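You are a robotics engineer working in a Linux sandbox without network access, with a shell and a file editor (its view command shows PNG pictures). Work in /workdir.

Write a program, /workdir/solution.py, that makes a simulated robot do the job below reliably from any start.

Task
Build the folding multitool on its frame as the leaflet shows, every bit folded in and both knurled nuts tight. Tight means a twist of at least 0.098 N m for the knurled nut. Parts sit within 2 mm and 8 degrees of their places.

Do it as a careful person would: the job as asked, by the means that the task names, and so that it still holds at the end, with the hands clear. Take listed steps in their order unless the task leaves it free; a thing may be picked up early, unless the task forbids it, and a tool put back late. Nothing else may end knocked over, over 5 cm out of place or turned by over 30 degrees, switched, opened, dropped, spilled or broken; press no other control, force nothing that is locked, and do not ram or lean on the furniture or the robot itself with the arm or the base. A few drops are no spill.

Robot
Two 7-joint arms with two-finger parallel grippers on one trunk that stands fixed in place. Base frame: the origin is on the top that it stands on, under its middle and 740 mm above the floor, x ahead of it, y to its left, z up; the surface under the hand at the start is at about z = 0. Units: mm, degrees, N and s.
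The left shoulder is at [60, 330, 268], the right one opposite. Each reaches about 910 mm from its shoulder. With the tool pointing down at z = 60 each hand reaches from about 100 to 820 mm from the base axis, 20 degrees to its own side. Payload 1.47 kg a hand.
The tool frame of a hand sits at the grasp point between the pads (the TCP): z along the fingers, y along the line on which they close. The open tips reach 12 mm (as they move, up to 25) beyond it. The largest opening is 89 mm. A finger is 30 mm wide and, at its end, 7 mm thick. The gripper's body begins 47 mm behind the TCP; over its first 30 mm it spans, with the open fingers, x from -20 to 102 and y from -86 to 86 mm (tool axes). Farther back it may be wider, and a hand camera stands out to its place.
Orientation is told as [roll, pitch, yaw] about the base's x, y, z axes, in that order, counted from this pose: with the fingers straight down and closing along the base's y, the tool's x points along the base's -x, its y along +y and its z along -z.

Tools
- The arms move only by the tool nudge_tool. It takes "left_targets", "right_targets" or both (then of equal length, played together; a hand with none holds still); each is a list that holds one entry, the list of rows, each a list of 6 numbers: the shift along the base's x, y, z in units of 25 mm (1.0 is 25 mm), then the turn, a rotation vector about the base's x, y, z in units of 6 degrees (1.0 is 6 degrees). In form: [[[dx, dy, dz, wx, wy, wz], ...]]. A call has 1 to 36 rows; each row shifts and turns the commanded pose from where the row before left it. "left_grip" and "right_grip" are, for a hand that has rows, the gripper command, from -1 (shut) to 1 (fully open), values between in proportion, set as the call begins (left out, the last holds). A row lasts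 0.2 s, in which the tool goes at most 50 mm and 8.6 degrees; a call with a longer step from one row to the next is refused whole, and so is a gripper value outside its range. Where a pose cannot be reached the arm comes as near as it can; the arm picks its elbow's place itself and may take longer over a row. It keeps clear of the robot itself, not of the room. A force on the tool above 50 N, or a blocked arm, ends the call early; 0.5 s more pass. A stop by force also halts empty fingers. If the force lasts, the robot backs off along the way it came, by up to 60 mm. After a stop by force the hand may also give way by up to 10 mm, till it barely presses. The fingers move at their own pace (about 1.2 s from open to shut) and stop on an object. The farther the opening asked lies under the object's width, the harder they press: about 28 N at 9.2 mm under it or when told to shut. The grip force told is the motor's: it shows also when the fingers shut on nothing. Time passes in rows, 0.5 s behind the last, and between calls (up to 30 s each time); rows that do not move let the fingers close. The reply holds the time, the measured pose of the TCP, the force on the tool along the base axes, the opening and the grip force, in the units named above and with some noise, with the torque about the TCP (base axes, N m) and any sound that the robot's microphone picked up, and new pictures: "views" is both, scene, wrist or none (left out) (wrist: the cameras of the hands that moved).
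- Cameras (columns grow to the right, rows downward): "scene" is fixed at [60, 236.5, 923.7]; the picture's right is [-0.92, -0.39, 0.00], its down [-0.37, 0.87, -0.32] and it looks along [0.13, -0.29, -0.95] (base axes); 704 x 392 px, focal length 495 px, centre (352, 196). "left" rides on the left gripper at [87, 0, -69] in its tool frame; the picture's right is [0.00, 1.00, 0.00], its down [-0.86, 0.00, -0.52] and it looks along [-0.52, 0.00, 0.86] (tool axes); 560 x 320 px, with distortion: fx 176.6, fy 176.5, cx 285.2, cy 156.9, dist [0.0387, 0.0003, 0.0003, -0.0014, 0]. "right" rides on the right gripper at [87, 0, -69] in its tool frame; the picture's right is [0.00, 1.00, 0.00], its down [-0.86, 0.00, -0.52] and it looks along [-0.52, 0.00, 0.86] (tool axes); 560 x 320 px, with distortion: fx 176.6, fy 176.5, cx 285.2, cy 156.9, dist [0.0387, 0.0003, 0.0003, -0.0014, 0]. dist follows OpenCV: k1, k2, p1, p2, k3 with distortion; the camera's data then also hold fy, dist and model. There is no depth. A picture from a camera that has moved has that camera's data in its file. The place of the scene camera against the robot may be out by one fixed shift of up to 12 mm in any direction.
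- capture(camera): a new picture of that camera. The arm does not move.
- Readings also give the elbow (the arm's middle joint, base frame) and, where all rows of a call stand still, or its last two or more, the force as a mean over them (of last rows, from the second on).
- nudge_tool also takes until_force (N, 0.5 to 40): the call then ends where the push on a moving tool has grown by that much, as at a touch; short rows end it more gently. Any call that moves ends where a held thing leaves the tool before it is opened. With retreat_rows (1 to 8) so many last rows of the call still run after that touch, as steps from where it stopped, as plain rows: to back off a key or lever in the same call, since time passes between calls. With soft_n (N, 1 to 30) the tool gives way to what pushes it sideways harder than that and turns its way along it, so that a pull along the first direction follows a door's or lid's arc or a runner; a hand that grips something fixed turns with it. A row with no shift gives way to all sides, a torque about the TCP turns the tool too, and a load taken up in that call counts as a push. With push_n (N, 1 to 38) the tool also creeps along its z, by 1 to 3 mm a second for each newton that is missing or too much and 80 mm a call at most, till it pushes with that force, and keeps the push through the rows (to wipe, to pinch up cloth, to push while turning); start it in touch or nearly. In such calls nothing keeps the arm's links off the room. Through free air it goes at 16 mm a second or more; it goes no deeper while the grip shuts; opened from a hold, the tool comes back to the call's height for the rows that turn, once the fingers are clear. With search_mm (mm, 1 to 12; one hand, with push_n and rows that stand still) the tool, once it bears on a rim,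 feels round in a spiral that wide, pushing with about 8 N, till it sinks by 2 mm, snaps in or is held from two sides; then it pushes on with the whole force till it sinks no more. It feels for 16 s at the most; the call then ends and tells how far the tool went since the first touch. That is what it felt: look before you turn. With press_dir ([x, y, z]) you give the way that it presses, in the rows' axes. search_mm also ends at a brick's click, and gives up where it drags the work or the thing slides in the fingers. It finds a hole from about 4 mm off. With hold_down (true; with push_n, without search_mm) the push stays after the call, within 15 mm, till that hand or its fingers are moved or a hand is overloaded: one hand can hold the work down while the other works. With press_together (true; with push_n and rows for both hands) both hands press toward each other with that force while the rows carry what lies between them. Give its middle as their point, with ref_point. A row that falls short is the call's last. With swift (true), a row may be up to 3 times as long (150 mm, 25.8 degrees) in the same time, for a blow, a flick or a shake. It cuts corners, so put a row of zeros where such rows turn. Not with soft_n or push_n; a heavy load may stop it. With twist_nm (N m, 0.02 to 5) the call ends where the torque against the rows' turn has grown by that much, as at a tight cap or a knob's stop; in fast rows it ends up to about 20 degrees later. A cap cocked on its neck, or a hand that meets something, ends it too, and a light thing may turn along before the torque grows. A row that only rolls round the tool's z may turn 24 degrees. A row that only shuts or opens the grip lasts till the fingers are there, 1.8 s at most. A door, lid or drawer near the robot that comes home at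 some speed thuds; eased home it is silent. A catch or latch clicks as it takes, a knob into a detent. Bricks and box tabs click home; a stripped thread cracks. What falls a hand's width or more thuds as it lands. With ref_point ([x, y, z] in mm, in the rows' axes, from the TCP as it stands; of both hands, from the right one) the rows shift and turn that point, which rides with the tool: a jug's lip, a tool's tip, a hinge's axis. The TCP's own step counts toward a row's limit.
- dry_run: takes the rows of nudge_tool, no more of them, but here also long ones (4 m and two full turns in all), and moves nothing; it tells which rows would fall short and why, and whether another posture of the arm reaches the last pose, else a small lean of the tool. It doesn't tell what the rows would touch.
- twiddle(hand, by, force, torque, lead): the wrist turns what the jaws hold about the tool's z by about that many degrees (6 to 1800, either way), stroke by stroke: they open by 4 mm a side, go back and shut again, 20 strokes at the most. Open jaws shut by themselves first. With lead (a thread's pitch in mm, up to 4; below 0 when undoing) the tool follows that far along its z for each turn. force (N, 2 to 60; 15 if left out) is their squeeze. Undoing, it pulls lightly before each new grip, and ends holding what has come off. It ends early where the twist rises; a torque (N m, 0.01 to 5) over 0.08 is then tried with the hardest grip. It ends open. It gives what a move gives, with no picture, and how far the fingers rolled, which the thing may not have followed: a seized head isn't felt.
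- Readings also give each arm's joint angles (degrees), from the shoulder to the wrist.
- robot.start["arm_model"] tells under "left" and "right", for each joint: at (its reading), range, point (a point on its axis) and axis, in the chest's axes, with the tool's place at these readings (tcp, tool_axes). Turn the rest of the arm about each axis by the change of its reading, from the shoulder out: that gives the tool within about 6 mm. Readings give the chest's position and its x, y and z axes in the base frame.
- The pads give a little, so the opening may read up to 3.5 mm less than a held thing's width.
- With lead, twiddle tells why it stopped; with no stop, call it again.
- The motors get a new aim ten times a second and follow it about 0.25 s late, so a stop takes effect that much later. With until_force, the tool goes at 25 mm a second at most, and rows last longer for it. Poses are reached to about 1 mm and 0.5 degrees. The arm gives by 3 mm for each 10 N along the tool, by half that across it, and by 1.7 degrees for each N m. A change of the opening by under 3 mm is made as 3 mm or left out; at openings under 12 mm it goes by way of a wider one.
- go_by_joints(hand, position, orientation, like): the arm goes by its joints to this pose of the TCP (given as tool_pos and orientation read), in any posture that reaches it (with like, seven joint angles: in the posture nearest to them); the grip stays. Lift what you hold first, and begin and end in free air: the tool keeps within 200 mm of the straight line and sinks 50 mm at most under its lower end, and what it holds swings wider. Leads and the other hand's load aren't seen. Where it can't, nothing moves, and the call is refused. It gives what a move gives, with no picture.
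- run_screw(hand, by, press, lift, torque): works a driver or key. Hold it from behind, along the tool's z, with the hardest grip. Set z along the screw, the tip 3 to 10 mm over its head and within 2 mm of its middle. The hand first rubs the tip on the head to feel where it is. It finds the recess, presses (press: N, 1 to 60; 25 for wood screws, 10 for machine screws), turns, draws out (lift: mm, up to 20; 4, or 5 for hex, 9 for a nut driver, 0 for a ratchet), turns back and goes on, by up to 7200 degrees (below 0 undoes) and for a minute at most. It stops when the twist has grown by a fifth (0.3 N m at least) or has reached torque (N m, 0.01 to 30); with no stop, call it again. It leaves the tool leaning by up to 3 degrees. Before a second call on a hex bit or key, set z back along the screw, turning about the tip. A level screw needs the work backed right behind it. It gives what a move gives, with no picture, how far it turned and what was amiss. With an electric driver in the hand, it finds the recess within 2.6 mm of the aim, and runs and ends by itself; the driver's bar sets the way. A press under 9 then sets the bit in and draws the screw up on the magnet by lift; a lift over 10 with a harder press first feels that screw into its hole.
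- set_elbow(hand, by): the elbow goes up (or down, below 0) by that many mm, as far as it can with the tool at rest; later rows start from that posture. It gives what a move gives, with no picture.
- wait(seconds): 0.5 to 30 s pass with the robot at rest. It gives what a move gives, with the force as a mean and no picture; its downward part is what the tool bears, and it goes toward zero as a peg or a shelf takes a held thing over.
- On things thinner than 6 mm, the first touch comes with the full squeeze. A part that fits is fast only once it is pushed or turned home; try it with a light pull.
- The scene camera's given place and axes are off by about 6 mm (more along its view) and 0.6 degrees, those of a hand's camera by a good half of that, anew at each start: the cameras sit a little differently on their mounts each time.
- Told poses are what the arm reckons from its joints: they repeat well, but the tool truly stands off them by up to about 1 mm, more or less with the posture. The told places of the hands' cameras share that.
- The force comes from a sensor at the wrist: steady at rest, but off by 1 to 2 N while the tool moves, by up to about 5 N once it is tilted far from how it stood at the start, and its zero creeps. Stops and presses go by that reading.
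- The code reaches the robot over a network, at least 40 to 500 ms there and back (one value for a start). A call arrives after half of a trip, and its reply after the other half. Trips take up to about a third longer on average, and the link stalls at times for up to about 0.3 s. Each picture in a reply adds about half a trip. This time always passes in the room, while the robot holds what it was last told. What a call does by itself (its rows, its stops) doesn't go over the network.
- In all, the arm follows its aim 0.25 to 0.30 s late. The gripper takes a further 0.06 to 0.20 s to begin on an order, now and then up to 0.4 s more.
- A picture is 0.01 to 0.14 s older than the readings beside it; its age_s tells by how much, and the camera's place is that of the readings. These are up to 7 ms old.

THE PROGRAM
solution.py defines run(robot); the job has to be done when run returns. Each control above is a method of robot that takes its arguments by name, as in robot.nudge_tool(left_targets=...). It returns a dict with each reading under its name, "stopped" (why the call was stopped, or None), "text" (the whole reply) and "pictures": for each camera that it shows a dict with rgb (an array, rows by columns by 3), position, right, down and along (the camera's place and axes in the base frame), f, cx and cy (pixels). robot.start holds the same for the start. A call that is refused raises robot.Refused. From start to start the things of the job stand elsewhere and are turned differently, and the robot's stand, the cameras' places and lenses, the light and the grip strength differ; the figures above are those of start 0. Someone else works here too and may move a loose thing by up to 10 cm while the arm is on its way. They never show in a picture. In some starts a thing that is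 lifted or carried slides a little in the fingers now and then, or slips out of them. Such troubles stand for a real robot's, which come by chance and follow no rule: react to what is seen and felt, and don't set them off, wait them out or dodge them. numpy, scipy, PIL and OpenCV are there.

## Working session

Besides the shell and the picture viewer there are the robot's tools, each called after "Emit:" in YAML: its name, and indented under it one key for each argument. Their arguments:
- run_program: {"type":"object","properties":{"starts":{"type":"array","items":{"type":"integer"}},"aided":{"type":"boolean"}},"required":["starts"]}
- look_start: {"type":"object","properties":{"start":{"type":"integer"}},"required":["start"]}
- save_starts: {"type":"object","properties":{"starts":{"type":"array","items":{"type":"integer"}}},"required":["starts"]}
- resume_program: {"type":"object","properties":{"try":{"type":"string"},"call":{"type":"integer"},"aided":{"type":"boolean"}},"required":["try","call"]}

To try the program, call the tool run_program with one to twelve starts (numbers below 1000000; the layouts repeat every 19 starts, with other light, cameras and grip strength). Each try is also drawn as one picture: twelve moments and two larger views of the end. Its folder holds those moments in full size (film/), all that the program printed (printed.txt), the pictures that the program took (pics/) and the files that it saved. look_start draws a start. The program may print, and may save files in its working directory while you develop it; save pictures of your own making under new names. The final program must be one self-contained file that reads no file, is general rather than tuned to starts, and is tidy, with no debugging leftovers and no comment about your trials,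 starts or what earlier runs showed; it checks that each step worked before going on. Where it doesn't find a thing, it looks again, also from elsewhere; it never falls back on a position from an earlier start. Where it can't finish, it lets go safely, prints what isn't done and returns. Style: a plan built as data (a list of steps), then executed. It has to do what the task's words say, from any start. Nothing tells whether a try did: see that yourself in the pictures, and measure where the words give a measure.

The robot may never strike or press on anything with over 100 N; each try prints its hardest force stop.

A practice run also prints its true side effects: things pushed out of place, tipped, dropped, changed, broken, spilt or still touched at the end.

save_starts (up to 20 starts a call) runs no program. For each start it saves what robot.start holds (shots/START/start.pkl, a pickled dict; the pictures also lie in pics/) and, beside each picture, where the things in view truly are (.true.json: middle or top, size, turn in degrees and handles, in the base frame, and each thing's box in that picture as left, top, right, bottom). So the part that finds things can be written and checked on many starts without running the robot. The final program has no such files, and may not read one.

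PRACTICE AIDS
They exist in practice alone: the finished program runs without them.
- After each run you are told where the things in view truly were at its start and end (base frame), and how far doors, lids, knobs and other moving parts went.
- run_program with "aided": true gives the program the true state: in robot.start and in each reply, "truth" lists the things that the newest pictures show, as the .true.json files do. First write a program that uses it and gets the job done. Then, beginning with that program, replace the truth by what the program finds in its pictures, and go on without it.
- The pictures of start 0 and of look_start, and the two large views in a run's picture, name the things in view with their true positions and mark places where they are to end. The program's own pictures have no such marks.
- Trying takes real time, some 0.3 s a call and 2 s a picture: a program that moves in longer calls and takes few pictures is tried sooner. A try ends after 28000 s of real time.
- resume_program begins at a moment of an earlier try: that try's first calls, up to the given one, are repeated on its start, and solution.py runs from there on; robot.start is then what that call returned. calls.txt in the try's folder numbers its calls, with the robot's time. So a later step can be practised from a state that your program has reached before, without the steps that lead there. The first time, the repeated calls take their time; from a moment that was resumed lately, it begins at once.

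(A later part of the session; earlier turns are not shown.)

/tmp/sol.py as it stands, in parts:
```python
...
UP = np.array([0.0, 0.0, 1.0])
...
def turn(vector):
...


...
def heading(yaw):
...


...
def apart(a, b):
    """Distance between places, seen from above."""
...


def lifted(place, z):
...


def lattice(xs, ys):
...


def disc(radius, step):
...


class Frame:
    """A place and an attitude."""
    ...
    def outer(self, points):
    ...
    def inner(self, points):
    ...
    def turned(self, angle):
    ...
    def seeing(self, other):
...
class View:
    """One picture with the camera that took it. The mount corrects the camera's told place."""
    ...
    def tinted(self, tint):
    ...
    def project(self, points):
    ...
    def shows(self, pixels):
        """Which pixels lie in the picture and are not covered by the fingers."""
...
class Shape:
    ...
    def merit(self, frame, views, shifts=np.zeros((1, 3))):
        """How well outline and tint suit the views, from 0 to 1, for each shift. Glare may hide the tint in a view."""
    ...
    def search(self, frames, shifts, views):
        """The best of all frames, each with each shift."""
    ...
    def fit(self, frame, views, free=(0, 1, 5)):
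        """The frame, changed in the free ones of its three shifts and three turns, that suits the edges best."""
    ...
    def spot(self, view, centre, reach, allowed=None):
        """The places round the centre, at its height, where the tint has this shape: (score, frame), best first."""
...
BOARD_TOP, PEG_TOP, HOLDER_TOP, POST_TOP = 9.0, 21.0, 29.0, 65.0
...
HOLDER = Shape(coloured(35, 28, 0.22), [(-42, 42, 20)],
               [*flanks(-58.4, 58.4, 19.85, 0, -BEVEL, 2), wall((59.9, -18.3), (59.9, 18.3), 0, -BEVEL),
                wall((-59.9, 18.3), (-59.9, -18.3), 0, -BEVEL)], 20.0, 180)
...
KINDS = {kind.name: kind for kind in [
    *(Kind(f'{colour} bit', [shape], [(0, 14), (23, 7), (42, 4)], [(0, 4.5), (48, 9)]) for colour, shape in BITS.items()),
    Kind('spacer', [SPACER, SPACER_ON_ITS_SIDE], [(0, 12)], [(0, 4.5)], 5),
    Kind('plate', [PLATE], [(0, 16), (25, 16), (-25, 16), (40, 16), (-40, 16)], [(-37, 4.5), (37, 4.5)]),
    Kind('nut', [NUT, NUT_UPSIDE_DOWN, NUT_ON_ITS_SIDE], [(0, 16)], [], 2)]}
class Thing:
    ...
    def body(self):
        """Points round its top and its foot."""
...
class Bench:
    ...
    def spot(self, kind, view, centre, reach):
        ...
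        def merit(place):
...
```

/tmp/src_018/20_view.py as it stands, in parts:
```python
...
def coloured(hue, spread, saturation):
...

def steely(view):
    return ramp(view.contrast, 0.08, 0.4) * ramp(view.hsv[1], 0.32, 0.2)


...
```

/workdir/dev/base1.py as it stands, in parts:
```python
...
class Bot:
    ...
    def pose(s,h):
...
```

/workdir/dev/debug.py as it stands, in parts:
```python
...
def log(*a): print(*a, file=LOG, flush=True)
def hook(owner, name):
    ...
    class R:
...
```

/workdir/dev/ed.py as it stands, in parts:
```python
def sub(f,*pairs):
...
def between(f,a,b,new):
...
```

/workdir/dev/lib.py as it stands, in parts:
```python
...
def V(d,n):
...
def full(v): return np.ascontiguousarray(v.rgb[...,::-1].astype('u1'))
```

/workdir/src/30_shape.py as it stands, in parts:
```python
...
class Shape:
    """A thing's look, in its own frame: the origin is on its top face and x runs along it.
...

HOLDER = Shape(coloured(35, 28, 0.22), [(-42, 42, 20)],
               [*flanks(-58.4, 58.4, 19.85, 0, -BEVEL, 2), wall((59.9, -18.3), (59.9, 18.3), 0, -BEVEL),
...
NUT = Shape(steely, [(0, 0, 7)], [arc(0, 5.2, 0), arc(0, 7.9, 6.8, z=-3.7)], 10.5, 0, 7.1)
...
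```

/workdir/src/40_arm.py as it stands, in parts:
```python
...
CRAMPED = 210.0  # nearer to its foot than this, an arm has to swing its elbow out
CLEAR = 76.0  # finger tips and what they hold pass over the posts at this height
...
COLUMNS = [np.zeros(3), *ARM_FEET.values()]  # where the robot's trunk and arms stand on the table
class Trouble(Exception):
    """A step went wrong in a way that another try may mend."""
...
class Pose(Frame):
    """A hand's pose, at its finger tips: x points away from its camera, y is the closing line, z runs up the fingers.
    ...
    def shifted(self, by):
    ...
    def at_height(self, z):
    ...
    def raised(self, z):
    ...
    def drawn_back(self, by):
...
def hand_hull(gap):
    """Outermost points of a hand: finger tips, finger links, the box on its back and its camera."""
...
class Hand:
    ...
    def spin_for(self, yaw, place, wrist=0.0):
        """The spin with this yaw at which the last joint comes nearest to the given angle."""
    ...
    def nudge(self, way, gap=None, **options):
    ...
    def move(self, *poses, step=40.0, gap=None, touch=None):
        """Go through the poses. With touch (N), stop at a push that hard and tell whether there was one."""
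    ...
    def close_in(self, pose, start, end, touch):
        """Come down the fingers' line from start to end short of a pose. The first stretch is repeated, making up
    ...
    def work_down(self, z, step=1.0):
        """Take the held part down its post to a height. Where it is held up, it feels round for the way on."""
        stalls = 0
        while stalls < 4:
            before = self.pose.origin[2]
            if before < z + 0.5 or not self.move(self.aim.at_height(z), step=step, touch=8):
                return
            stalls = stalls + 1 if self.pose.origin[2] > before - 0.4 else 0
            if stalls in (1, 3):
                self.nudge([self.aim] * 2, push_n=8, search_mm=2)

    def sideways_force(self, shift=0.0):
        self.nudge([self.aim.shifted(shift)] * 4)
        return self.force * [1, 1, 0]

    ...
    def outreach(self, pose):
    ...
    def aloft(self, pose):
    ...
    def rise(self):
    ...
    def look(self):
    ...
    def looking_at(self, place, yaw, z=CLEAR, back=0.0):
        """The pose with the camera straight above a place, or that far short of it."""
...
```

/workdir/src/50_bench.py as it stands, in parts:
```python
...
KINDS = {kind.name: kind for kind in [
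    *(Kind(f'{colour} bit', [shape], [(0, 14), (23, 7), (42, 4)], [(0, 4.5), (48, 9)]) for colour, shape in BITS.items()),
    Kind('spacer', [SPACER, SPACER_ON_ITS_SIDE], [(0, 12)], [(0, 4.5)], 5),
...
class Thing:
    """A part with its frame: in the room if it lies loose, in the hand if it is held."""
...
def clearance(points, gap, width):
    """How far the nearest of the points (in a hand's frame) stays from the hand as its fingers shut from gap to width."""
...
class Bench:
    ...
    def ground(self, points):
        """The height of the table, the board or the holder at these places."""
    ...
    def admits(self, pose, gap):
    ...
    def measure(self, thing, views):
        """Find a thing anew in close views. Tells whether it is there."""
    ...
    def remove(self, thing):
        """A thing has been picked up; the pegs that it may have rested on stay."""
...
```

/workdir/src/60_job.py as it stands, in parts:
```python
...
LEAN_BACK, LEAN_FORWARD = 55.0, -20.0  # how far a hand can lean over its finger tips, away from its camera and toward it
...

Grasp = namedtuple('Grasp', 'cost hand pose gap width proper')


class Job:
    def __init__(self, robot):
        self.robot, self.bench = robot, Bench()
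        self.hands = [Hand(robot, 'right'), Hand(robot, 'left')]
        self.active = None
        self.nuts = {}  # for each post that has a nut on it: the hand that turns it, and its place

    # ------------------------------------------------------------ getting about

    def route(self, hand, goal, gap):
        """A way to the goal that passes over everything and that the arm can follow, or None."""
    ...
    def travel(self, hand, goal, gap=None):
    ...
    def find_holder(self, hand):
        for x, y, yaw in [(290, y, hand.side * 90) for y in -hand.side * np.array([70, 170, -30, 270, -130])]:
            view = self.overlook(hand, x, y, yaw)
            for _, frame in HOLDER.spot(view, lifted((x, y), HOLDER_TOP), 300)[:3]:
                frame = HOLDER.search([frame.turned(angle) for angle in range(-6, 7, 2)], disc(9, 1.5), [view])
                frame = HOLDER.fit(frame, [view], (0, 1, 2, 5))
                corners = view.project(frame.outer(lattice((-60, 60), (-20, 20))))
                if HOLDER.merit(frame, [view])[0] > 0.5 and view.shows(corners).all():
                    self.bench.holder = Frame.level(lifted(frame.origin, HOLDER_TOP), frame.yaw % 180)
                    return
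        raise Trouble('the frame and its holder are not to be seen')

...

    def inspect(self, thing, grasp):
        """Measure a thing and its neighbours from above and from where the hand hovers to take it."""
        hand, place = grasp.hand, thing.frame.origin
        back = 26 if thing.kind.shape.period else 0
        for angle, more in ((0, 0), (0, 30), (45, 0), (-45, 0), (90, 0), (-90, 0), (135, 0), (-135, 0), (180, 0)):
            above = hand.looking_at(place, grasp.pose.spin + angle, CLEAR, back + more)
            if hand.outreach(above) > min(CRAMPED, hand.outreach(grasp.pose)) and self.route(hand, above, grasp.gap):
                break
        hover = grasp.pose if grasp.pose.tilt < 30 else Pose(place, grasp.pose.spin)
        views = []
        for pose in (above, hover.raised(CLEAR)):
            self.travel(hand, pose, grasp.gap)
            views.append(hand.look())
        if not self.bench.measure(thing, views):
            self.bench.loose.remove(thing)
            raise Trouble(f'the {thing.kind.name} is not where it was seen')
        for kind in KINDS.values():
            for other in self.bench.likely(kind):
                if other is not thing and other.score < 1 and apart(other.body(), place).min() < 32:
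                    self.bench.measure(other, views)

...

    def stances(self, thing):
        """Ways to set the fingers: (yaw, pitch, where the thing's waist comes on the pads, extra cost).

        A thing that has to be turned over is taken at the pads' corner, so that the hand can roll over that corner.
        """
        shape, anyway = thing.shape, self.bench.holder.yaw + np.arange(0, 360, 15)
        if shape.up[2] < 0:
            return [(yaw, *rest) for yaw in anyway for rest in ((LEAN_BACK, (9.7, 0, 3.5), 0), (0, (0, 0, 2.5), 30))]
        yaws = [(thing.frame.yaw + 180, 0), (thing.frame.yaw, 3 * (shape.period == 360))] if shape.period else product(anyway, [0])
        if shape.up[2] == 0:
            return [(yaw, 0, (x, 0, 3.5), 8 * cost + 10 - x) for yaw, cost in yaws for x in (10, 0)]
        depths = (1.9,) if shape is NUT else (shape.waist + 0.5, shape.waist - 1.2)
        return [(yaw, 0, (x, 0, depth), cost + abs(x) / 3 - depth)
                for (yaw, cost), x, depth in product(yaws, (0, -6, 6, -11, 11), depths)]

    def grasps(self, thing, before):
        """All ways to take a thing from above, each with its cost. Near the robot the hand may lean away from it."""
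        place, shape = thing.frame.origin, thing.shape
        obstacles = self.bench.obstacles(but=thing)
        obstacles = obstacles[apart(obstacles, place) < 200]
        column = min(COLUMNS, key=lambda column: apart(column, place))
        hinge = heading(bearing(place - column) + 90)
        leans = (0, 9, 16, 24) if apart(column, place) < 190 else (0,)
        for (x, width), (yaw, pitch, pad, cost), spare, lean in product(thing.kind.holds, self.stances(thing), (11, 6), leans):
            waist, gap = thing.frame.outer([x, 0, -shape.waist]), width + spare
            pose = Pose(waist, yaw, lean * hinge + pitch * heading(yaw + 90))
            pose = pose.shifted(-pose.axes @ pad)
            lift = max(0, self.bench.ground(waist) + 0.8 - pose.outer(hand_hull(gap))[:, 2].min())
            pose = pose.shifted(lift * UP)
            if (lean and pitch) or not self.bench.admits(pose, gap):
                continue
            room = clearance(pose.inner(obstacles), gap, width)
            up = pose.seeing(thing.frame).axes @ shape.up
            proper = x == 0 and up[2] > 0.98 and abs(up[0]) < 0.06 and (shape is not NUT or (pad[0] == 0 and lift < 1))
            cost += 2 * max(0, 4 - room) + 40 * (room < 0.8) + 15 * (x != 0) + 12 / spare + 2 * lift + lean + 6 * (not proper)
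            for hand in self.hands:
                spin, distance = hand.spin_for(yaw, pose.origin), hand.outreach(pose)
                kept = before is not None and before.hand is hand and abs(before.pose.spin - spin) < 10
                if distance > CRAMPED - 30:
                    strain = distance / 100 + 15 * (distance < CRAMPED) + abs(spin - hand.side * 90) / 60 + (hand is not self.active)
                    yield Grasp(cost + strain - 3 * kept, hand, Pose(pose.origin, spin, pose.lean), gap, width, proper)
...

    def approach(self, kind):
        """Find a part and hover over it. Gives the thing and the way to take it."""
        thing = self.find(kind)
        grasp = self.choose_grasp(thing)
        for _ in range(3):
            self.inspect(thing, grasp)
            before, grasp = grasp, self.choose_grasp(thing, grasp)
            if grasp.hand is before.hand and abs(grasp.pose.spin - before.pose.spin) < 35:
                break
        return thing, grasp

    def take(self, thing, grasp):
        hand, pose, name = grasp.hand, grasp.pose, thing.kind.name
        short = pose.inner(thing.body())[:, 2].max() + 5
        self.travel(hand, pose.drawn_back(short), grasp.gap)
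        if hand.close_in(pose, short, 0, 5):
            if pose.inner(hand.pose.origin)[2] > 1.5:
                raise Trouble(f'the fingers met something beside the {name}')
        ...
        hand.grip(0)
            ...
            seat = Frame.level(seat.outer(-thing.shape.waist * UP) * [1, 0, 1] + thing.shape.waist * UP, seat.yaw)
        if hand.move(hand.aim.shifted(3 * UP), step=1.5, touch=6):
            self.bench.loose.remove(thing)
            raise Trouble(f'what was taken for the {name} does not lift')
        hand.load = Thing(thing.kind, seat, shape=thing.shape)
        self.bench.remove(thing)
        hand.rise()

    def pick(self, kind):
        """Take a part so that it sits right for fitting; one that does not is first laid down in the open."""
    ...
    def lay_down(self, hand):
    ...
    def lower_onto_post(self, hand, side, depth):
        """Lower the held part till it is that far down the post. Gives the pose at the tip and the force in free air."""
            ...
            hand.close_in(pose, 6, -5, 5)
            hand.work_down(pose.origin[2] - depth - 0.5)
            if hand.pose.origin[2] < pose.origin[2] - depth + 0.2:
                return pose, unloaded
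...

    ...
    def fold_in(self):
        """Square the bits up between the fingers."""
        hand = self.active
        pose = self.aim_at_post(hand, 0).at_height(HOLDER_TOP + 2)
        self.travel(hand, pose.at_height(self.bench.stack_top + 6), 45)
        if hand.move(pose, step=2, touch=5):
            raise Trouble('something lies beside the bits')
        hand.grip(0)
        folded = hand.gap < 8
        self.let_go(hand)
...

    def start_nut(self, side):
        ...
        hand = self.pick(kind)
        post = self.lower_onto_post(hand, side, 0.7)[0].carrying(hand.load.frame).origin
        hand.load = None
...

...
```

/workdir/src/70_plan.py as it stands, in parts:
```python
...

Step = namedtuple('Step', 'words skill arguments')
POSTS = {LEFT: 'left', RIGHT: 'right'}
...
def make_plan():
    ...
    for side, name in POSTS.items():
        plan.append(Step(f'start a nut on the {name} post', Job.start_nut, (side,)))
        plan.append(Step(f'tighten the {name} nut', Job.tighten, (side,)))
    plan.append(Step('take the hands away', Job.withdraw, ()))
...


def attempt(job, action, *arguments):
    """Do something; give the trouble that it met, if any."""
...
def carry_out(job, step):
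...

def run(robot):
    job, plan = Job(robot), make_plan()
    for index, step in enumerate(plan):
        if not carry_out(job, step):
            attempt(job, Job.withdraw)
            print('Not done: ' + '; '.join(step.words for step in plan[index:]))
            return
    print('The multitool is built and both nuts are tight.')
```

```bash
cd /workdir && cat > dev/t_bias.py <<'E'
import sys,re,glob,numpy as np
np.set_printoptions(precision=1,suppress=True,linewidth=200,floatmode='fixed')
def vec(s): return np.array([float(x) for x in s.replace(',',' ').split()])
for d in sorted(sum((glob.glob('/workdir/runs/'+a) for a in sys.argv[1:]),[])):
    out={}; posts=[]
    for l in open(d+'/log.txt'):
        if l.startswith('=='): step=l.split()[1]; posts=[]
        m=re.match(r'    ([lr]) t\d+ \[([^]]*)\] (\S+)',l)
        if m: h,p,spin=m.group(1),vec(m.group(2)),float(m.group(3))
        if l.startswith('POST'): posts.append(vec(re.search(r'\[([^]]*)\]',l).group(1)))
        if l.startswith('SEAT') and 'slid' not in l: seat=vec(re.search(r'\[([^]]*)\]',l).group(1)); kind=l.split()[1]; diff=vec(re.search(r'diff \[([^]]*)\]',l).group(1))
        if l.startswith('EASE') and step=='thread' and kind!='plate' and posts:
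            c,s=np.cos(np.radians(spin)),np.sin(np.radians(spin)); R=np.array([[c,-s],[s,c]])
            b=R.T@(p[:2]-posts[-1][:2])+seat[:2]
            out.setdefault(h,[]).append((b,diff[:2],kind[0]))
    for h,v in out.items():
        B=np.array([x[0] for x in v]); D=np.array([x[1] for x in v])
        print(d.split('/')[-1][4:],h,'x',B[:,0],'y',B[:,1],'seat',np.median(D,0))
E
python3 dev/t_bias.py "027_*"; grep -h "^ON nut" runs/02[3-6]*/log.txt
```

```text
start1 l x [-0.3  0.0 -0.2 -0.2] y [-0.1  0.2  0.3 -0.1] seat [0.3 0.0]
start1 r x [ 0.0 -0.2  0.1  0.0 -0.5 -0.3] y [-0.2 -0.1 -0.3  0.3 -0.2  0.2] seat [-0.1  0.0]
start10 l x [-0.2 -0.3] y [ 0.1 -0.0] seat [-1.2 -0.4]
start11 l x [-0.3  0.1 -0.5 -0.6  0.3] y [-0.0  0.2  1.0  0.2  0.3] seat [ 0.4 -0.2]
start11 r x [-0.1 -0.5 -0.2 -0.2  0.0] y [-0.3 -0.1  0.2  0.6 -0.2] seat [ 0.2 -0.1]
start12 l x [-0.4 -0.1 -0.2  0.7  0.1 -0.4] y [-0.1  0.3  0.5 -0.3  0.1 -0.3] seat [-0.3  0.0]
start12 r x [-0.8 -0.1  0.4  0.8] y [-0.0  0.3  0.1  0.2] seat [ 0.2 -0.4]
start16 l x [-0.1 -0.7 -0.5  0.1] y [ 0.0  0.9  0.1 -0.2] seat [0.1 0.5]
start16 r x [ 0.2 -0.0 -0.1  0.7  0.3  0.2] y [ 0.2 -0.1 -0.4  0.1 -0.8 -0.3] seat [0.4 0.4]
start17 l x [-1.0 -0.8 -0.1  0.6  0.6  0.5] y [-0.3  0.4 -0.2 -0.3 -0.4  0.3] seat [-0.5  0.5]
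start17 r x [-0.0 -0.2  0.5  0.1] y [ 0.1  0.1 -0.4 -0.0] seat [ 0.1 -0.2]
start18 l x [-0.3 -0.4 -0.3  0.4 -0.1  0.2] y [0.3 0.8 0.4 0.0 0.2 0.4] seat [ 0.2 -0.1]
start18 r x [ 0.1 -0.1 -0.5 -0.2] y [ 0.1  0.2 -0.2  0.3] seat [ 0.5 -0.3]
start2 l x [-0.2 -0.2  0.1 -0.2] y [-0.3  0.1  0.4 -0.5] seat [ 0.1 -0.3]
start2 r x [ 0.2 -0.1 -0.2  0.1 -0.3  0.5] y [-0.1  0.1  0.1 -0.1 -0.1  0.1] seat [ 0.5 -0.2]
start6 l x [-0.0 -0.1  0.0 -0.2  0.7] y [ 0.0  0.5 -0.4  0.1 -0.1] seat [0.0 0.3]
start6 r x [ 0.0 -0.0 -0.1 -0.4  0.4] y [-0.0 -0.1 -0.2  0.1 -0.0] seat [ 0.3 -0.2]
start8 l x [-0.2  0.1  0.1] y [ 0.1  0.3 -0.3] seat [0.5 0.3]
start8 r x [ 0.2 -0.1 -0.1  0.0 -0.7 -0.3 -0.3] y [ 0.5  0.4  0.3 -0.1  0.1 -0.4  0.1] seat [ 0.1 -0.2]
start9 l x [-0.1  0.1 -0.6 -0.2 -0.4 -0.1] y [ 0.1 -0.2  0.6 -0.6 -0.2 -0.2] seat [0.1 0.1]
start9 r x [-0.3  1.1 -0.1  1.0] y [ 0.6 -0.7  0.4  0.4] seat [ 0.2 -0.1]
ON nut miss [ 0.13 -0.02 -1.5 ]
ON nut miss [-0.22  0.12 -1.5 ]
ON nut miss [ 0.57  0.32 -2.9 ]
ON nut miss [ 0.41 -0.54 -1.8 ]
ON nut miss [ 0.64  0.13 -1.4 ]
ON nut miss [ 0.31 -0.72 -1.8 ]
ON nut miss [ 0.17  0.06 -1.4 ]
ON nut miss [-0.13 -0.29 -1.6 ]
ON nut miss [-0.19  0.02 -1.4 ]
ON nut miss [ 0.01 -0.16 -1.4 ]
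ON nut miss [ 0.09  0.58 -1.7 ]
ON nut miss [-0.15  0.16 -1.5 ]
ON nut miss [ 0.59  0.03 -1.4 ]
ON nut miss [ 0.02 -0.04 -1.5 ]
ON nut miss [ 0.42 -0.15 -1.5 ]
ON nut miss [-0.7  -0.12 -1.5 ]
```

```bash
cd /workdir && cat > dev/t_a.py <<'E'
from lib import *
from multiprocessing import Pool
def job(a):
    d,n=a
    v=V(d,n); c=v.camera.origin
    if abs(v.pose.origin[2]-170)>3: return None
    v=View(v.r['picture'],Frame(*v.r['told']),np.zeros(6),v.r['colour'],v.pose.outer([[-15,-44,0],[-15,44,0]]))
    T=[t for t in v.r['truth'] if t['name']=='multitool frame']
    if not T: return None
    T=np.array(T[0]['centre'],float)
    out=[]
    for s,frame in HOLDER.spot(v, lifted(c,HOLDER_TOP), 300):
        frame = HOLDER.search([frame.turned(angle) for angle in range(-6, 7, 2)], disc(9, 1.5), [v])
        frame = HOLDER.fit(frame, [v], (0, 1, 2, 5))
        ok=v.shows(v.project(frame.outer(lattice((-60, 60), (-20, 20))))).all()
        out.append('%s%.2f/%.2f%s'%('*' if apart(frame.origin,T)<15 else '',s,HOLDER.merit(frame,[v])[0],'' if ok else 'x'))
    return '%s %d %s dy%+.0f '%(d[-11:],n,v.r['hand'][0],(T[1]-c[1])*(1 if v.r['hand']=='left' else -1))+' '.join(out[:6])
if __name__=='__main__':
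    A=[('/workdir/runs/027_start15',n) for n in range(1,19)]
    for d in sorted(glob.glob('/workdir/runs/027_*')): 
        if '15' not in d: A+=[(d,n) for n in (1,13)]
    for r in Pool(8).map(job,A):
        if r: print(r)
E
nproc; python3 dev/t_a.py
```

```text
2multiprocessing.pool.RemoteTraceback: 
"""
Traceback (most recent call last):
  File "/workdir/dev/t_a.py", line 8, in job
    T=[t for t in v.r['truth'] if t['name']=='multitool frame']
                  ^^^
AttributeError: 'View' object has no attribute 'r'
"""

The above exception was the direct cause of the following exception:

Traceback (most recent call last):
  File "/workdir/dev/t_a.py", line 22, in <module>
    for r in Pool(8).map(job,A):
             ~~~~~~~~~~~^^^^^^^
AttributeError: 'View' object has no attribute 'r'
```

```bash
cd /workdir && sed -i "s/    v=V(d,n); c=/    v=V(d,n); r=v.r; c=/; s/in v.r\['truth'\]/in r['truth']/; s/v.r\['hand'\]/r['hand']/g; s/Pool(8)/Pool(2)/" dev/t_a.py && python3 dev/t_a.py; grep -m8 -E "CAL|TROUBLE" runs/027_start15/log.txt
```

```text
027_start15 1 r dy+24 *0.35/0.84x 0.31/0.27x 0.29/0.24 0.28/0.24 0.28/0.23 0.28/0.21x
027_start15 2 r dy+125 *0.55/0.76 0.31/0.36x 0.29/0.26 0.28/0.30x 0.28/0.35x 0.27/0.24
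027_start15 11 r dy+104 *0.58/0.77 0.33/0.35x 0.29/0.23 0.29/0.23 0.29/0.23 0.28/0.23
027_start15 12 r dy-96 0.43/0.28x 0.36/0.22x 0.34/0.28x 0.32/0.14x 0.29/0.30x 0.28/0.20x
027_start15 13 r dy-277 0.31/0.25x 0.26/0.24x 0.23/0.16x 0.22/0.13x 0.21/0.29x 0.19/0.15x
027_start15 14 l dy+117 0.31/0.29x *0.30/0.76 0.29/0.30x 0.29/0.21 0.28/0.21 0.28/0.21
027_start15 15 l dy+216 0.30/0.27x 0.30/0.34x 0.28/0.22x 0.28/0.24 0.28/0.21 0.28/0.24
027_start15 16 l dy+17 *0.36/0.84x 0.31/0.37x 0.30/0.32 0.30/0.35x 0.29/0.30 0.29/0.31x
027_start15 17 l dy+316 *0.31/0.27 0.27/0.23 0.26/0.19 0.24/0.34x 0.21/0.11 0.21/0.23
027_start15 18 l dy-84 0.34/0.32x 0.31/0.22 0.31/0.26x 0.31/0.23 0.31/0.36x 0.31/0.23
/027_start1 1 r dy+75 *0.55/0.81 0.33/0.36x 0.32/0.46x 0.29/0.30 0.28/0.23 0.28/0.31x
/027_start1 13 l dy+66 *0.58/0.79 0.35/0.40x 0.32/0.40x 0.30/0.21 0.29/0.18 0.29/0.31
027_start10 1 r dy-24 0.24/0.15 0.24/0.17 0.23/0.15 0.23/0.15 0.23/0.14 0.23/0.15
027_start10 13 r dy-332 0.25/0.13x 0.23/0.16x 0.21/0.18x 0.20/0.10x 0.20/0.14x 0.19/0.07x
027_start11 1 r dy+75 *0.60/0.83 0.33/0.37x 0.33/0.30x 0.33/0.30 0.32/0.30 0.32/0.36x
027_start11 13 l dy+66 *0.57/0.83 0.33/0.29x 0.33/0.36x 0.33/0.28 0.32/0.26 0.32/0.24
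027_start12 1 r dy+123 *0.73/0.78 0.33/0.36x 0.31/0.27x 0.30/0.34x 0.29/0.22 0.29/0.24
027_start12 13 l dy+16 *0.37/0.84x 0.35/0.33x 0.31/0.40x 0.30/0.21 0.30/0.21 0.29/0.29x
027_start16 1 r dy+24 *0.50/0.83 0.34/0.57x 0.31/0.46x 0.29/0.35 0.29/0.37x 0.29/0.35
027_start16 13 l dy+116 *0.69/0.78 0.34/0.36x 0.31/0.37x 0.28/0.30 0.28/0.30x 0.28/0.30
027_start17 1 r dy+124 *0.52/0.77 0.31/0.27x 0.30/0.30x 0.29/0.40x 0.29/0.26 0.28/0.25
027_start17 13 l dy+16 *0.33/0.82x 0.31/0.26x 0.29/0.26x 0.28/0.26 0.28/0.23 0.28/0.21
027_start18 1 r dy+126 *0.36/0.74 0.36/0.38x 0.33/0.38x 0.31/0.27 0.30/0.28 0.30/0.29
027_start18 13 l dy+15 0.35/0.38x *0.34/0.85x 0.32/0.34x 0.31/0.29 0.31/0.29x 0.31/0.31
/027_start2 1 r dy+25 *0.57/0.83 0.27/0.33x 0.27/0.27 0.26/0.28 0.26/0.29 0.26/0.27
/027_start2 13 l dy+115 *0.57/0.77 0.30/0.29x 0.30/0.25 0.29/0.25 0.29/0.25 0.29/0.27x
/027_start6 1 r dy+75 *0.50/0.82 0.33/0.39x 0.30/0.41x 0.30/0.22 0.29/0.24 0.29/0.25
/027_start6 13 l dy+65 *0.61/0.84 0.33/0.40x 0.29/0.39x 0.28/0.36x 0.27/0.28x 0.27/0.28
/027_start8 1 r dy+74 *0.55/0.79 0.25/0.20 0.24/0.19x 0.24/0.21x 0.24/0.17 0.24/0.20
/027_start8 13 l dy+64 *0.57/0.84 0.24/0.24 0.24/0.21 0.24/0.24x 0.23/0.29x 0.23/0.17
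/027_start9 1 r dy+126 *0.54/0.73 0.28/0.32x 0.27/0.28x 0.26/0.23 0.26/0.25 0.26/0.25x
/027_start9 13 l dy+14 *0.36/0.83x 0.27/0.29x 0.26/0.25 0.26/0.19 0.26/0.19 0.26/0.27x
CAL right [-2.4   0.32  2.08 -0.29 -0.1   0.01] [259.73  44.82  29.  ] y90.0 t0.0
TROUBLE the frame and its holder are not to be seen
CAL right [-2.49  0.59  2.3  -0.25 -0.06  0.06] [259.69  44.85  29.  ] y90.0 t0.0
TROUBLE the frame and its holder are not to be seen
CAL right [-2.37  0.38  2.39 -0.28 -0.13 -0.03] [259.81  44.99  29.  ] y90.0 t0.0
TROUBLE the frame and its holder are not to be seen
CAL right [-2.86 -0.18  1.96 -0.46  0.03  0.08] [259.72  44.76  29.  ] y90.0 t0.0
TROUBLE the frame and its holder are not to be seen
```

```bash
cd /workdir && cat > dev/t_a.py <<'E'
from lib import *
ims=[]
for d,n in (('027_start15',14),('027_start18',1),('027_start10',1)):
    v=V(d,n); t=v.tinted(HOLDER.tint)
    ims.append(np.hstack([full(v),cv2.cvtColor((t*255).astype('u1'),cv2.COLOR_GRAY2BGR)])); print(v.board_colour)
cv2.imwrite('v/a.png',np.vstack(ims))
E
python3 dev/t_a.py
```

```text
[ 98.03 104.73  86.4 ]
[ 90.73 107.43  95.49]
[76.03 82.71 72.93]
```

View /workdir/v/a.png

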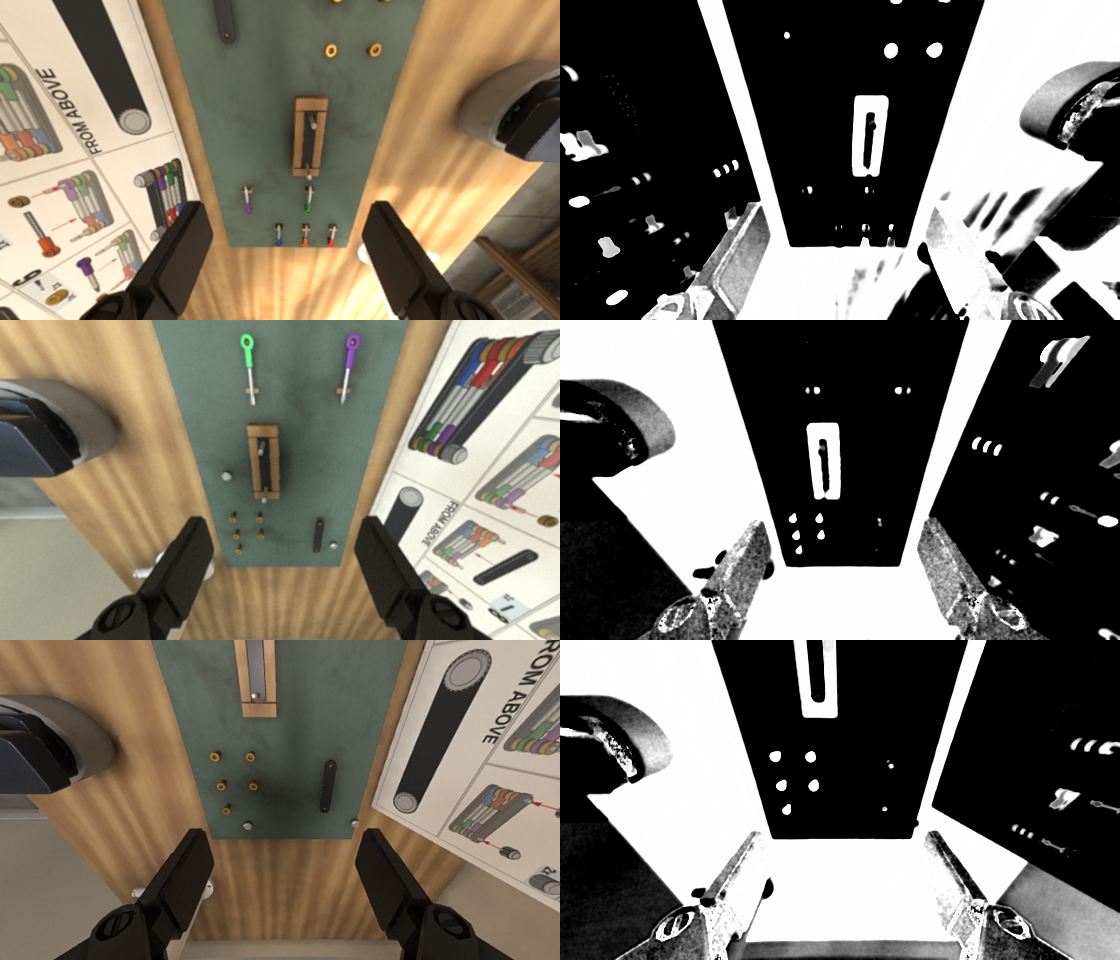

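```bash
cd /workdir && cat > /tmp/e.py <<'E'
import sys; sys.path.insert(0,'dev')
from ed import *
sub('src/20_view.py','''def steely(view):''','''def wooden(view):
    """The holder's wood, with the slot in which the frame lies filled in."""
    return cv2.morphologyEx(coloured(35, 28, 0.22)(view).astype(np.float32), cv2.MORPH_CLOSE, np.ones((19, 19)))


def steely(view):''')
sub('src/30_shape.py','Shape(coloured(35, 28, 0.22), [(-42','Shape(wooden, [(-42')
between('src/40_arm.py','        stalls = 0\n','    def sideways_force','''        resting, stalls = self.force[2], 0
        while stalls < 4 and self.pose.origin[2] > z + 0.6:
            before = self.pose.origin[2]
            if not self.move(self.aim.at_height(z), step=step, touch=8) and self.force[2] < resting + 3:
                return
            stalls = stalls + 1 if self.pose.origin[2] > before - 0.4 else 0
            if stalls in (1, 3):
                self.nudge([self.aim] * 2, push_n=8, search_mm=2)

''')
sub('src/50_bench.py','[(0, 14), (23, 7), (42, 4)]','[(0, 14), (23, 7), (42, 4), (53, 4)]')
sub('src/60_job.py',
'''        self.nuts = {}''','''        self.planned, self.failed = None, []  # the grasp under way, and those that came to nothing
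        self.nuts = {}''',
'np.array([70, 170, -30, 270, -130])','np.array([130, 40, 220, -50, -140])',
'''lifted((x, y), HOLDER_TOP), 300)[:3]:''','''lifted((x, y), HOLDER_TOP), 300)[:5]:''',
'''        raise Trouble('the frame and its holder are not to be seen')''','''        if self.bench.holder is None:
            raise Trouble('the frame and its holder are not to be seen')''',
"Grasp = namedtuple('Grasp', 'cost hand pose gap width proper')","Grasp = namedtuple('Grasp', 'cost hand pose gap width proper room')")
between('src/60_job.py','    def inspect(self','        if not self.bench.measure(thing, views):','''    def viewpoints(self, thing, grasp):
        """Poses near a grasp that show the thing from above and from the side."""
        hand, hover = grasp.hand, grasp.pose.raised(CLEAR)
        if hover.tilt > 1:
            return [hand.aloft(hover).shifted(back * heading(hover.spin)) for back in (15, 90)]
        back = 26 if thing.kind.shape.period else 0
        for angle, more in ((0, 0), (0, 30), (45, 0), (-45, 0), (90, 0), (-90, 0), (135, 0), (-135, 0), (180, 0)):
            above = hand.looking_at(thing.frame.origin, hover.spin + angle, CLEAR, back + more)
            if hand.outreach(above) > min(CRAMPED, hand.outreach(hover)) and self.route(hand, above, grasp.gap):
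                break
        return above, hover

    def inspect(self, thing, grasp):
        """Measure a thing and its neighbours with the hand that is to take it."""
        hand, place, views = grasp.hand, thing.frame.origin, []
        for pose in self.viewpoints(thing, grasp):
            self.travel(hand, pose, grasp.gap if pose.tilt < 1 else 55)
            views.append(hand.look())
''')
between('src/60_job.py','    def stances(self','    def approach(self','''    def stances(self, thing):
        """Ways to set the fingers: (yaw, pitch, where the thing's waist comes on the pads, extra cost).

        The hand leans to turn a thing over or to get at one near the robot; it then takes it at the pads' lowest corner.
        """
        shape, anyway = thing.shape, self.bench.holder.yaw + np.arange(0, 360, 15)
        yaws = [(thing.frame.yaw + 180, 0), (thing.frame.yaw, 3 * (shape.period == 360))] if shape.period else product(anyway, [0])
        corners = {pitch: [15, 0, 0] + (shape.thick - shape.waist - 0.8) * turn([0, -pitch, 0]) @ UP for pitch in (25, 40, LEAN_BACK)}
        if shape.up[2] < 0:
            ways = [(LEAN_BACK, corners[LEAN_BACK], 0), (0, (0, 0, 2.5), 30)]
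        elif shape.up[2] == 0:
            ways = [(0, (x, 0, 3.5), 10 - x) for x in (10, 0)]
        else:
            depths = (1.9,) if shape is NUT else (shape.waist + 0.5, shape.waist - 1.2)
            ways = [(0, (x, 0, depth), abs(x) / 3 - depth) for x, depth in product((0, -6, 6, -11, 11), depths)]
        if apart(COLUMNS, thing.frame.origin).min() < 200:
            ways += [(pitch, pad, 8 + pitch / 10 + 30 * (shape.up[2] <= 0)) for pitch, pad in corners.items()]
        weight = 8 if shape.up[2] == 0 else 1
        return [(yaw, pitch, pad, weight * twist + cost) for (yaw, twist), (pitch, pad, cost) in product(yaws, ways)]

    def grasps(self, thing, before):
        """All ways to take a thing, each with its cost."""
        place, shape = thing.frame.origin, thing.shape
        obstacles = self.bench.obstacles(but=thing)
        obstacles = obstacles[apart(obstacles, place) < 200]
        for (x, width), (yaw, pitch, pad, cost), spare in product(thing.kind.holds, self.stances(thing), (11, 6)):
            waist, gap = thing.frame.outer([x, 0, -shape.waist]), width + spare
            pose = Pose(waist, yaw, pitch * heading(yaw + 90))
            pose = pose.shifted(-pose.axes @ pad)
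            lift = max(0, self.bench.ground(waist) + 0.8 - pose.outer(hand_hull(gap))[:, 2].min())
            pose = pose.shifted(lift * UP)
            if not self.bench.admits(pose, gap):
                continue
            room = clearance(pose.inner(obstacles), gap, width)
            up = pose.seeing(thing.frame).axes @ shape.up
            proper = x == 0 and up[2] > 0.98 and abs(up[0]) < 0.06 and (shape is not NUT or (pad[0] == 0 and lift < 1))
            cost += 2 * max(0, 4 - room) + 60 * (room < 0.8) + 15 * (x != 0) + abs(x) / 20 + 12 / spare + 2 * lift + 6 * (not proper)
            for hand in self.hands:
                grasp = Grasp(cost, hand, Pose(pose.origin, hand.spin_for(yaw, pose.origin), pose.lean), gap, width, proper, room)
                distance = hand.outreach(pose)
                if distance > CRAMPED - 30:
                    strain = distance / 100 + 15 * (distance < CRAMPED) + abs(grasp.pose.spin - hand.side * 90) / 60
                    habit = 15 * sum(alike(grasp, other) for other in self.failed) - 3 * alike(grasp, before, 30)
                    yield grasp._replace(cost=cost + strain + habit + (hand is not self.active))

    def choose_grasp(self, thing, before=None):
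        refused = set()
        for grasp in sorted(self.grasps(thing, before), key=lambda grasp: grasp.cost):
            posture = grasp.hand, round(grasp.pose.spin), round(grasp.pose.tilt)
            if posture not in refused and self.route(grasp.hand, grasp.pose, grasp.gap):
                self.planned = grasp
                return grasp
            refused.add(posture)
        self.bench.loose.remove(thing)
        raise Trouble(f'the {thing.kind.name} lies out of reach')

''')
sub('src/60_job.py','''

class Job:''','''

def alike(grasp, other, within=8):
    return (other is not None and grasp.hand is other.hand and apart(grasp.pose.origin, other.pose.origin) < within
            and abs(grasp.pose.spin - other.pose.spin) < 10 and abs(grasp.pose.tilt - other.pose.tilt) < 10)


class Job:''',
'''        self.travel(hand, pose.drawn_back(short), grasp.gap)
        if hand.close_in(pose, short, 0, 5):
''','''        self.travel(hand, pose.drawn_back(short).raised(CLEAR), grasp.gap)
        if hand.move(pose.drawn_back(short + 2), step=5, touch=6) or hand.close_in(pose, short, 0, 5):
''',
'''        hand.load = Thing(thing.kind, seat, shape=thing.shape)
''','''        hand.load, self.planned = Thing(thing.kind, seat, shape=thing.shape), None
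''',
'''        hand = self.active
        if hand is None:
            return
''','''        hand = self.active
        if self.planned:
            self.failed.append(self.planned)
            self.planned = None
        if hand is None:
            return
''',
'''            hand.work_down(pose.origin[2] - depth - 0.5)
''','''            hand.work_down(pose.origin[2] - depth - 0.9)
''',
'''        if hand.move(hand.aim.shifted(3 * UP), step=1.5, touch=6):
            self.bench.loose.remove(thing)
            raise Trouble(f'what was taken for the {name} does not lift')
''','''        if hand.move(hand.aim.shifted(3 * UP), step=1.5, touch=6):
            thing.score = 0.45
            raise Trouble(f'the {name} does not lift')
''')
E
python3 /tmp/e.py && grep -h TROUBLE runs/02[2-7]*/log.txt | sed -E 's/\[.*//; s/(blue|green|red|purple|orange) bit/bit/; s/(left|right)/X/g' | cut -c1-100 | sort | uniq -c | sort -rn; python3 dev/t_a.py >/dev/null; cat > dev/t_a.py <<'E'
from lib import *
from multiprocessing import Pool
def job(a):
    d,n=a
    v=V(d,n); r=v.r; c=v.camera.origin
    if abs(v.pose.origin[2]-170)>3: return None
    v=View(v.r['picture'],Frame(*v.r['told']),np.zeros(6),v.r['colour'],v.pose.outer([[-15,-44,0],[-15,44,0]]))
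    T=[t for t in r['truth'] if t['name']=='multitool frame']
    if not T: return None
    T=np.array(T[0]['centre'],float)
    out=[]
    for s,frame in HOLDER.spot(v, lifted(c,HOLDER_TOP), 300)[:3]:
        frame = HOLDER.search([frame.turned(angle) for angle in range(-6, 7, 2)], disc(9, 1.5), [v])
        frame = HOLDER.fit(frame, [v], (0, 1, 2, 5))
        ok=v.shows(v.project(frame.outer(lattice((-60, 60), (-20, 20))))).all()
        out.append('%s%.2f/%.2f%s'%('*' if apart(frame.origin,T)<15 else '',s,HOLDER.merit(frame,[v])[0],'' if ok else 'x'))
    return '%s %d %s dy%+.0f '%(d[-7:],n,r['hand'][0],(T[1]-c[1])*(1 if r['hand']=='left' else -1))+' '.join(out[:6])
if __name__=='__main__':
    A=[('/workdir/runs/027_start15',n) for n in (2,14,15,17)]
    for d in sorted(glob.glob('/workdir/runs/027_*')): 
        if '15' not in d: A+=[(d,n) for n in (1,10,13,14)]
    for r in Pool(2).map(job,A):
        if r and int(r.split('dy')[1].split()[0])>30: print(r)
E
python3 dev/t_a.py
```

```text
     13 TROUBLE the nut is not where it was seen
     10 TROUBLE the bit jams on the post
      9 TROUBLE the X arm finds no way to 
      8 TROUBLE the frame and its holder are not to be seen
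      8 TROUBLE a bit sticks out
      7 TROUBLE the X arm was stopped: stopped in row 4 (X hand): the force on the tool passed its limit at 
      4 TROUBLE the spacer does not go onto the post
      4 TROUBLE the bit slipped out of the fingers
      3 TROUBLE the bit does not go onto the post
      2 TROUBLE the nut lies out of reach
      2 TROUBLE the X arm fell short of its aim
      1 TROUBLE what was taken for the nut does not lift
      1 TROUBLE the views of the X camera do not agree
      1 TROUBLE the spacer jams on the post
      1 TROUBLE the plate jams on the post
      1 TROUBLE the plate does not go onto the post
      1 TROUBLE the nut does not come tight
      1 TROUBLE the controller broke the call off; the robot may have moved
      1 TROUBLE the X arm was stopped: stopped in row 7 (X hand): the arm was blocked (forearm on something 
      1 TROUBLE the X arm was stopped: stopped in row 2 (X hand): the held thing X the tool; the commanded p
start15 2 r dy+125 *0.62/0.83 0.37/0.31x 0.36/0.35
start15 14 l dy+117 *0.53/0.83 0.38/0.39x *0.35/0.42
start15 15 l dy+216 *0.36/0.41 *0.35/0.44 0.33/0.44
start15 17 l dy+316 0.33/0.40 0.28/0.20 0.25/0.13
_start1 1 r dy+75 *0.78/0.89 0.37/0.55x *0.35/0.34
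_start1 10 r dy+154 *0.60/0.84 0.37/0.40x 0.36/0.30
_start1 13 l dy+66 *0.58/0.86 0.40/0.46x 0.35/0.30
start10 14 l dy+165 *0.56/0.81 *0.33/0.37 *0.32/0.44
start11 1 r dy+75 *0.66/0.91 0.38/0.36x *0.34/0.34
start11 10 r dy+155 *0.56/0.84 0.37/0.30 0.36/0.28
start11 13 l dy+66 *0.67/0.91 0.37/0.30x 0.36/0.27
start12 1 r dy+123 *0.59/0.80 0.40/0.53x 0.38/0.27x
start12 10 r dy+210 *0.46/0.83 0.37/0.27 *0.36/0.36
start12 14 l dy+115 *0.60/0.81 0.37/0.39x *0.34/0.45
start16 10 r dy+110 *0.68/0.82 0.34/0.42x *0.32/0.43
start16 13 l dy+116 *0.62/0.84 0.34/0.36x *0.34/0.40
start17 1 r dy+124 *0.50/0.80 0.39/0.33x 0.34/0.25x
start17 10 r dy+206 0.38/0.33x *0.35/0.42 0.33/0.32
start17 14 l dy+116 *0.58/0.81 0.37/0.34x *0.35/0.36
start18 1 r dy+126 *0.55/0.80 0.39/0.32x 0.37/0.32x
start18 10 r dy+202 0.36/0.35x *0.35/0.82 0.35/0.36x
start18 14 l dy+115 *0.60/0.84 0.39/0.39x 0.34/0.41x
_start2 10 r dy+112 *0.67/0.82 0.34/0.59x *0.33/0.37
_start2 13 l dy+115 *0.56/0.83 *0.32/0.37 *0.31/0.31
_start6 1 r dy+75 *0.76/0.90 0.35/0.33x *0.34/0.34
_start6 10 r dy+152 *0.51/0.84 0.35/0.58x 0.34/0.29
_start6 13 l dy+65 *0.61/0.91 0.37/0.32x 0.33/0.31
_start8 1 r dy+74 *0.76/0.88 *0.32/0.34 *0.30/0.31
_start8 10 r dy+155 *0.51/0.80 0.34/0.28 0.33/0.24
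_start8 13 l dy+64 *0.61/0.91 *0.36/0.34 *0.34/0.33
_start9 1 r dy+126 *0.58/0.78 0.36/0.32x 0.33/0.35
_start9 10 r dy+207 *0.40/0.80 0.37/0.27 0.34/0.28x
_start9 14 l dy+114 *0.60/0.82 0.35/0.30 *0.32/0.39
```

```bash
cd /workdir && cat > /tmp/e.py <<'E'
import sys; sys.path.insert(0,'dev')
from ed import *
sub('src/60_job.py','HOLDER.merit(frame, [view])[0] > 0.5 and','HOLDER.merit(frame, [view])[0] > 0.65 and',
'''        if hand.move(hand.aim.shifted(3 * UP), step=1.5, touch=6):
            thing.score = 0.45
            raise Trouble(f'the {name} does not lift')
        hand.load, self.planned = Thing(thing.kind, seat, shape=thing.shape), None
        self.bench.remove(thing)
        hand.rise()
''','''        if hand.move(hand.aim.shifted(3 * UP), step=1.5, touch=6) and hand.gap > 2:
            self.bench.loose.remove(thing)
            raise Trouble(f'what was taken for the {name} does not lift')
        hand.load = Thing(thing.kind, seat, shape=thing.shape)
        self.bench.remove(thing)
        hand.rise()
        self.planned = None
''','self.lower_onto_post(hand, side, 0.7)','self.lower_onto_post(hand, side, 1.0)')
sub('src/40_arm.py','resting + 3:','resting + 2.5:')
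sub('src/70_plan.py',"Step = namedtuple('Step', 'words skill arguments')","Step = namedtuple('Step', 'words skill arguments vital', defaults=[True])  # nothing can follow a vital step that fails",
"Job.start_nut, (side,)))","Job.start_nut, (side,), vital=False))","Job.tighten, (side,)))","Job.tighten, (side,), vital=False))")
between('src/70_plan.py','def run(robot)',None,'''def run(robot):
    job, plan, undone = Job(robot), make_plan(), []
    for index, step in enumerate(plan):
        if carry_out(job, step):
            continue
        if step.vital:
            undone += plan[index:]
            attempt(job, Job.withdraw)
            break
        undone.append(step)
    print('Not done: ' + '; '.join(step.words for step in undone) if undone else 'The multitool is built and both nuts are tight.')
''')
E
python3 /tmp/e.py; cat > dev/nutonly.py <<'E'

import os; log('CWD', os.getcwd())
LAID = []
def pick_and_lay(job):
    hand = job.pick(KINDS['nut']); job.lay_down(hand); t = job.bench.loose.pop(); job.bench.missing[KINDS['nut']] -= 1
    LAID.append(t.frame.origin); job.bench.pegs = np.concatenate([job.bench.pegs, job.bench.holder.inner(t.body())])
@hook(Bench, 'spot')
def _(old, b, *a): return [s for s in old(b, *a) if all(apart(s[1].origin, p) > 20 for p in LAID)]
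_plan = make_plan
def make_plan(): return _plan()[:2] + [Step('pick nut', pick_and_lay, (), False)] * 2
TRIES = 4
E
dev/build.sh debug nutonly
```

```text
(no output)
```

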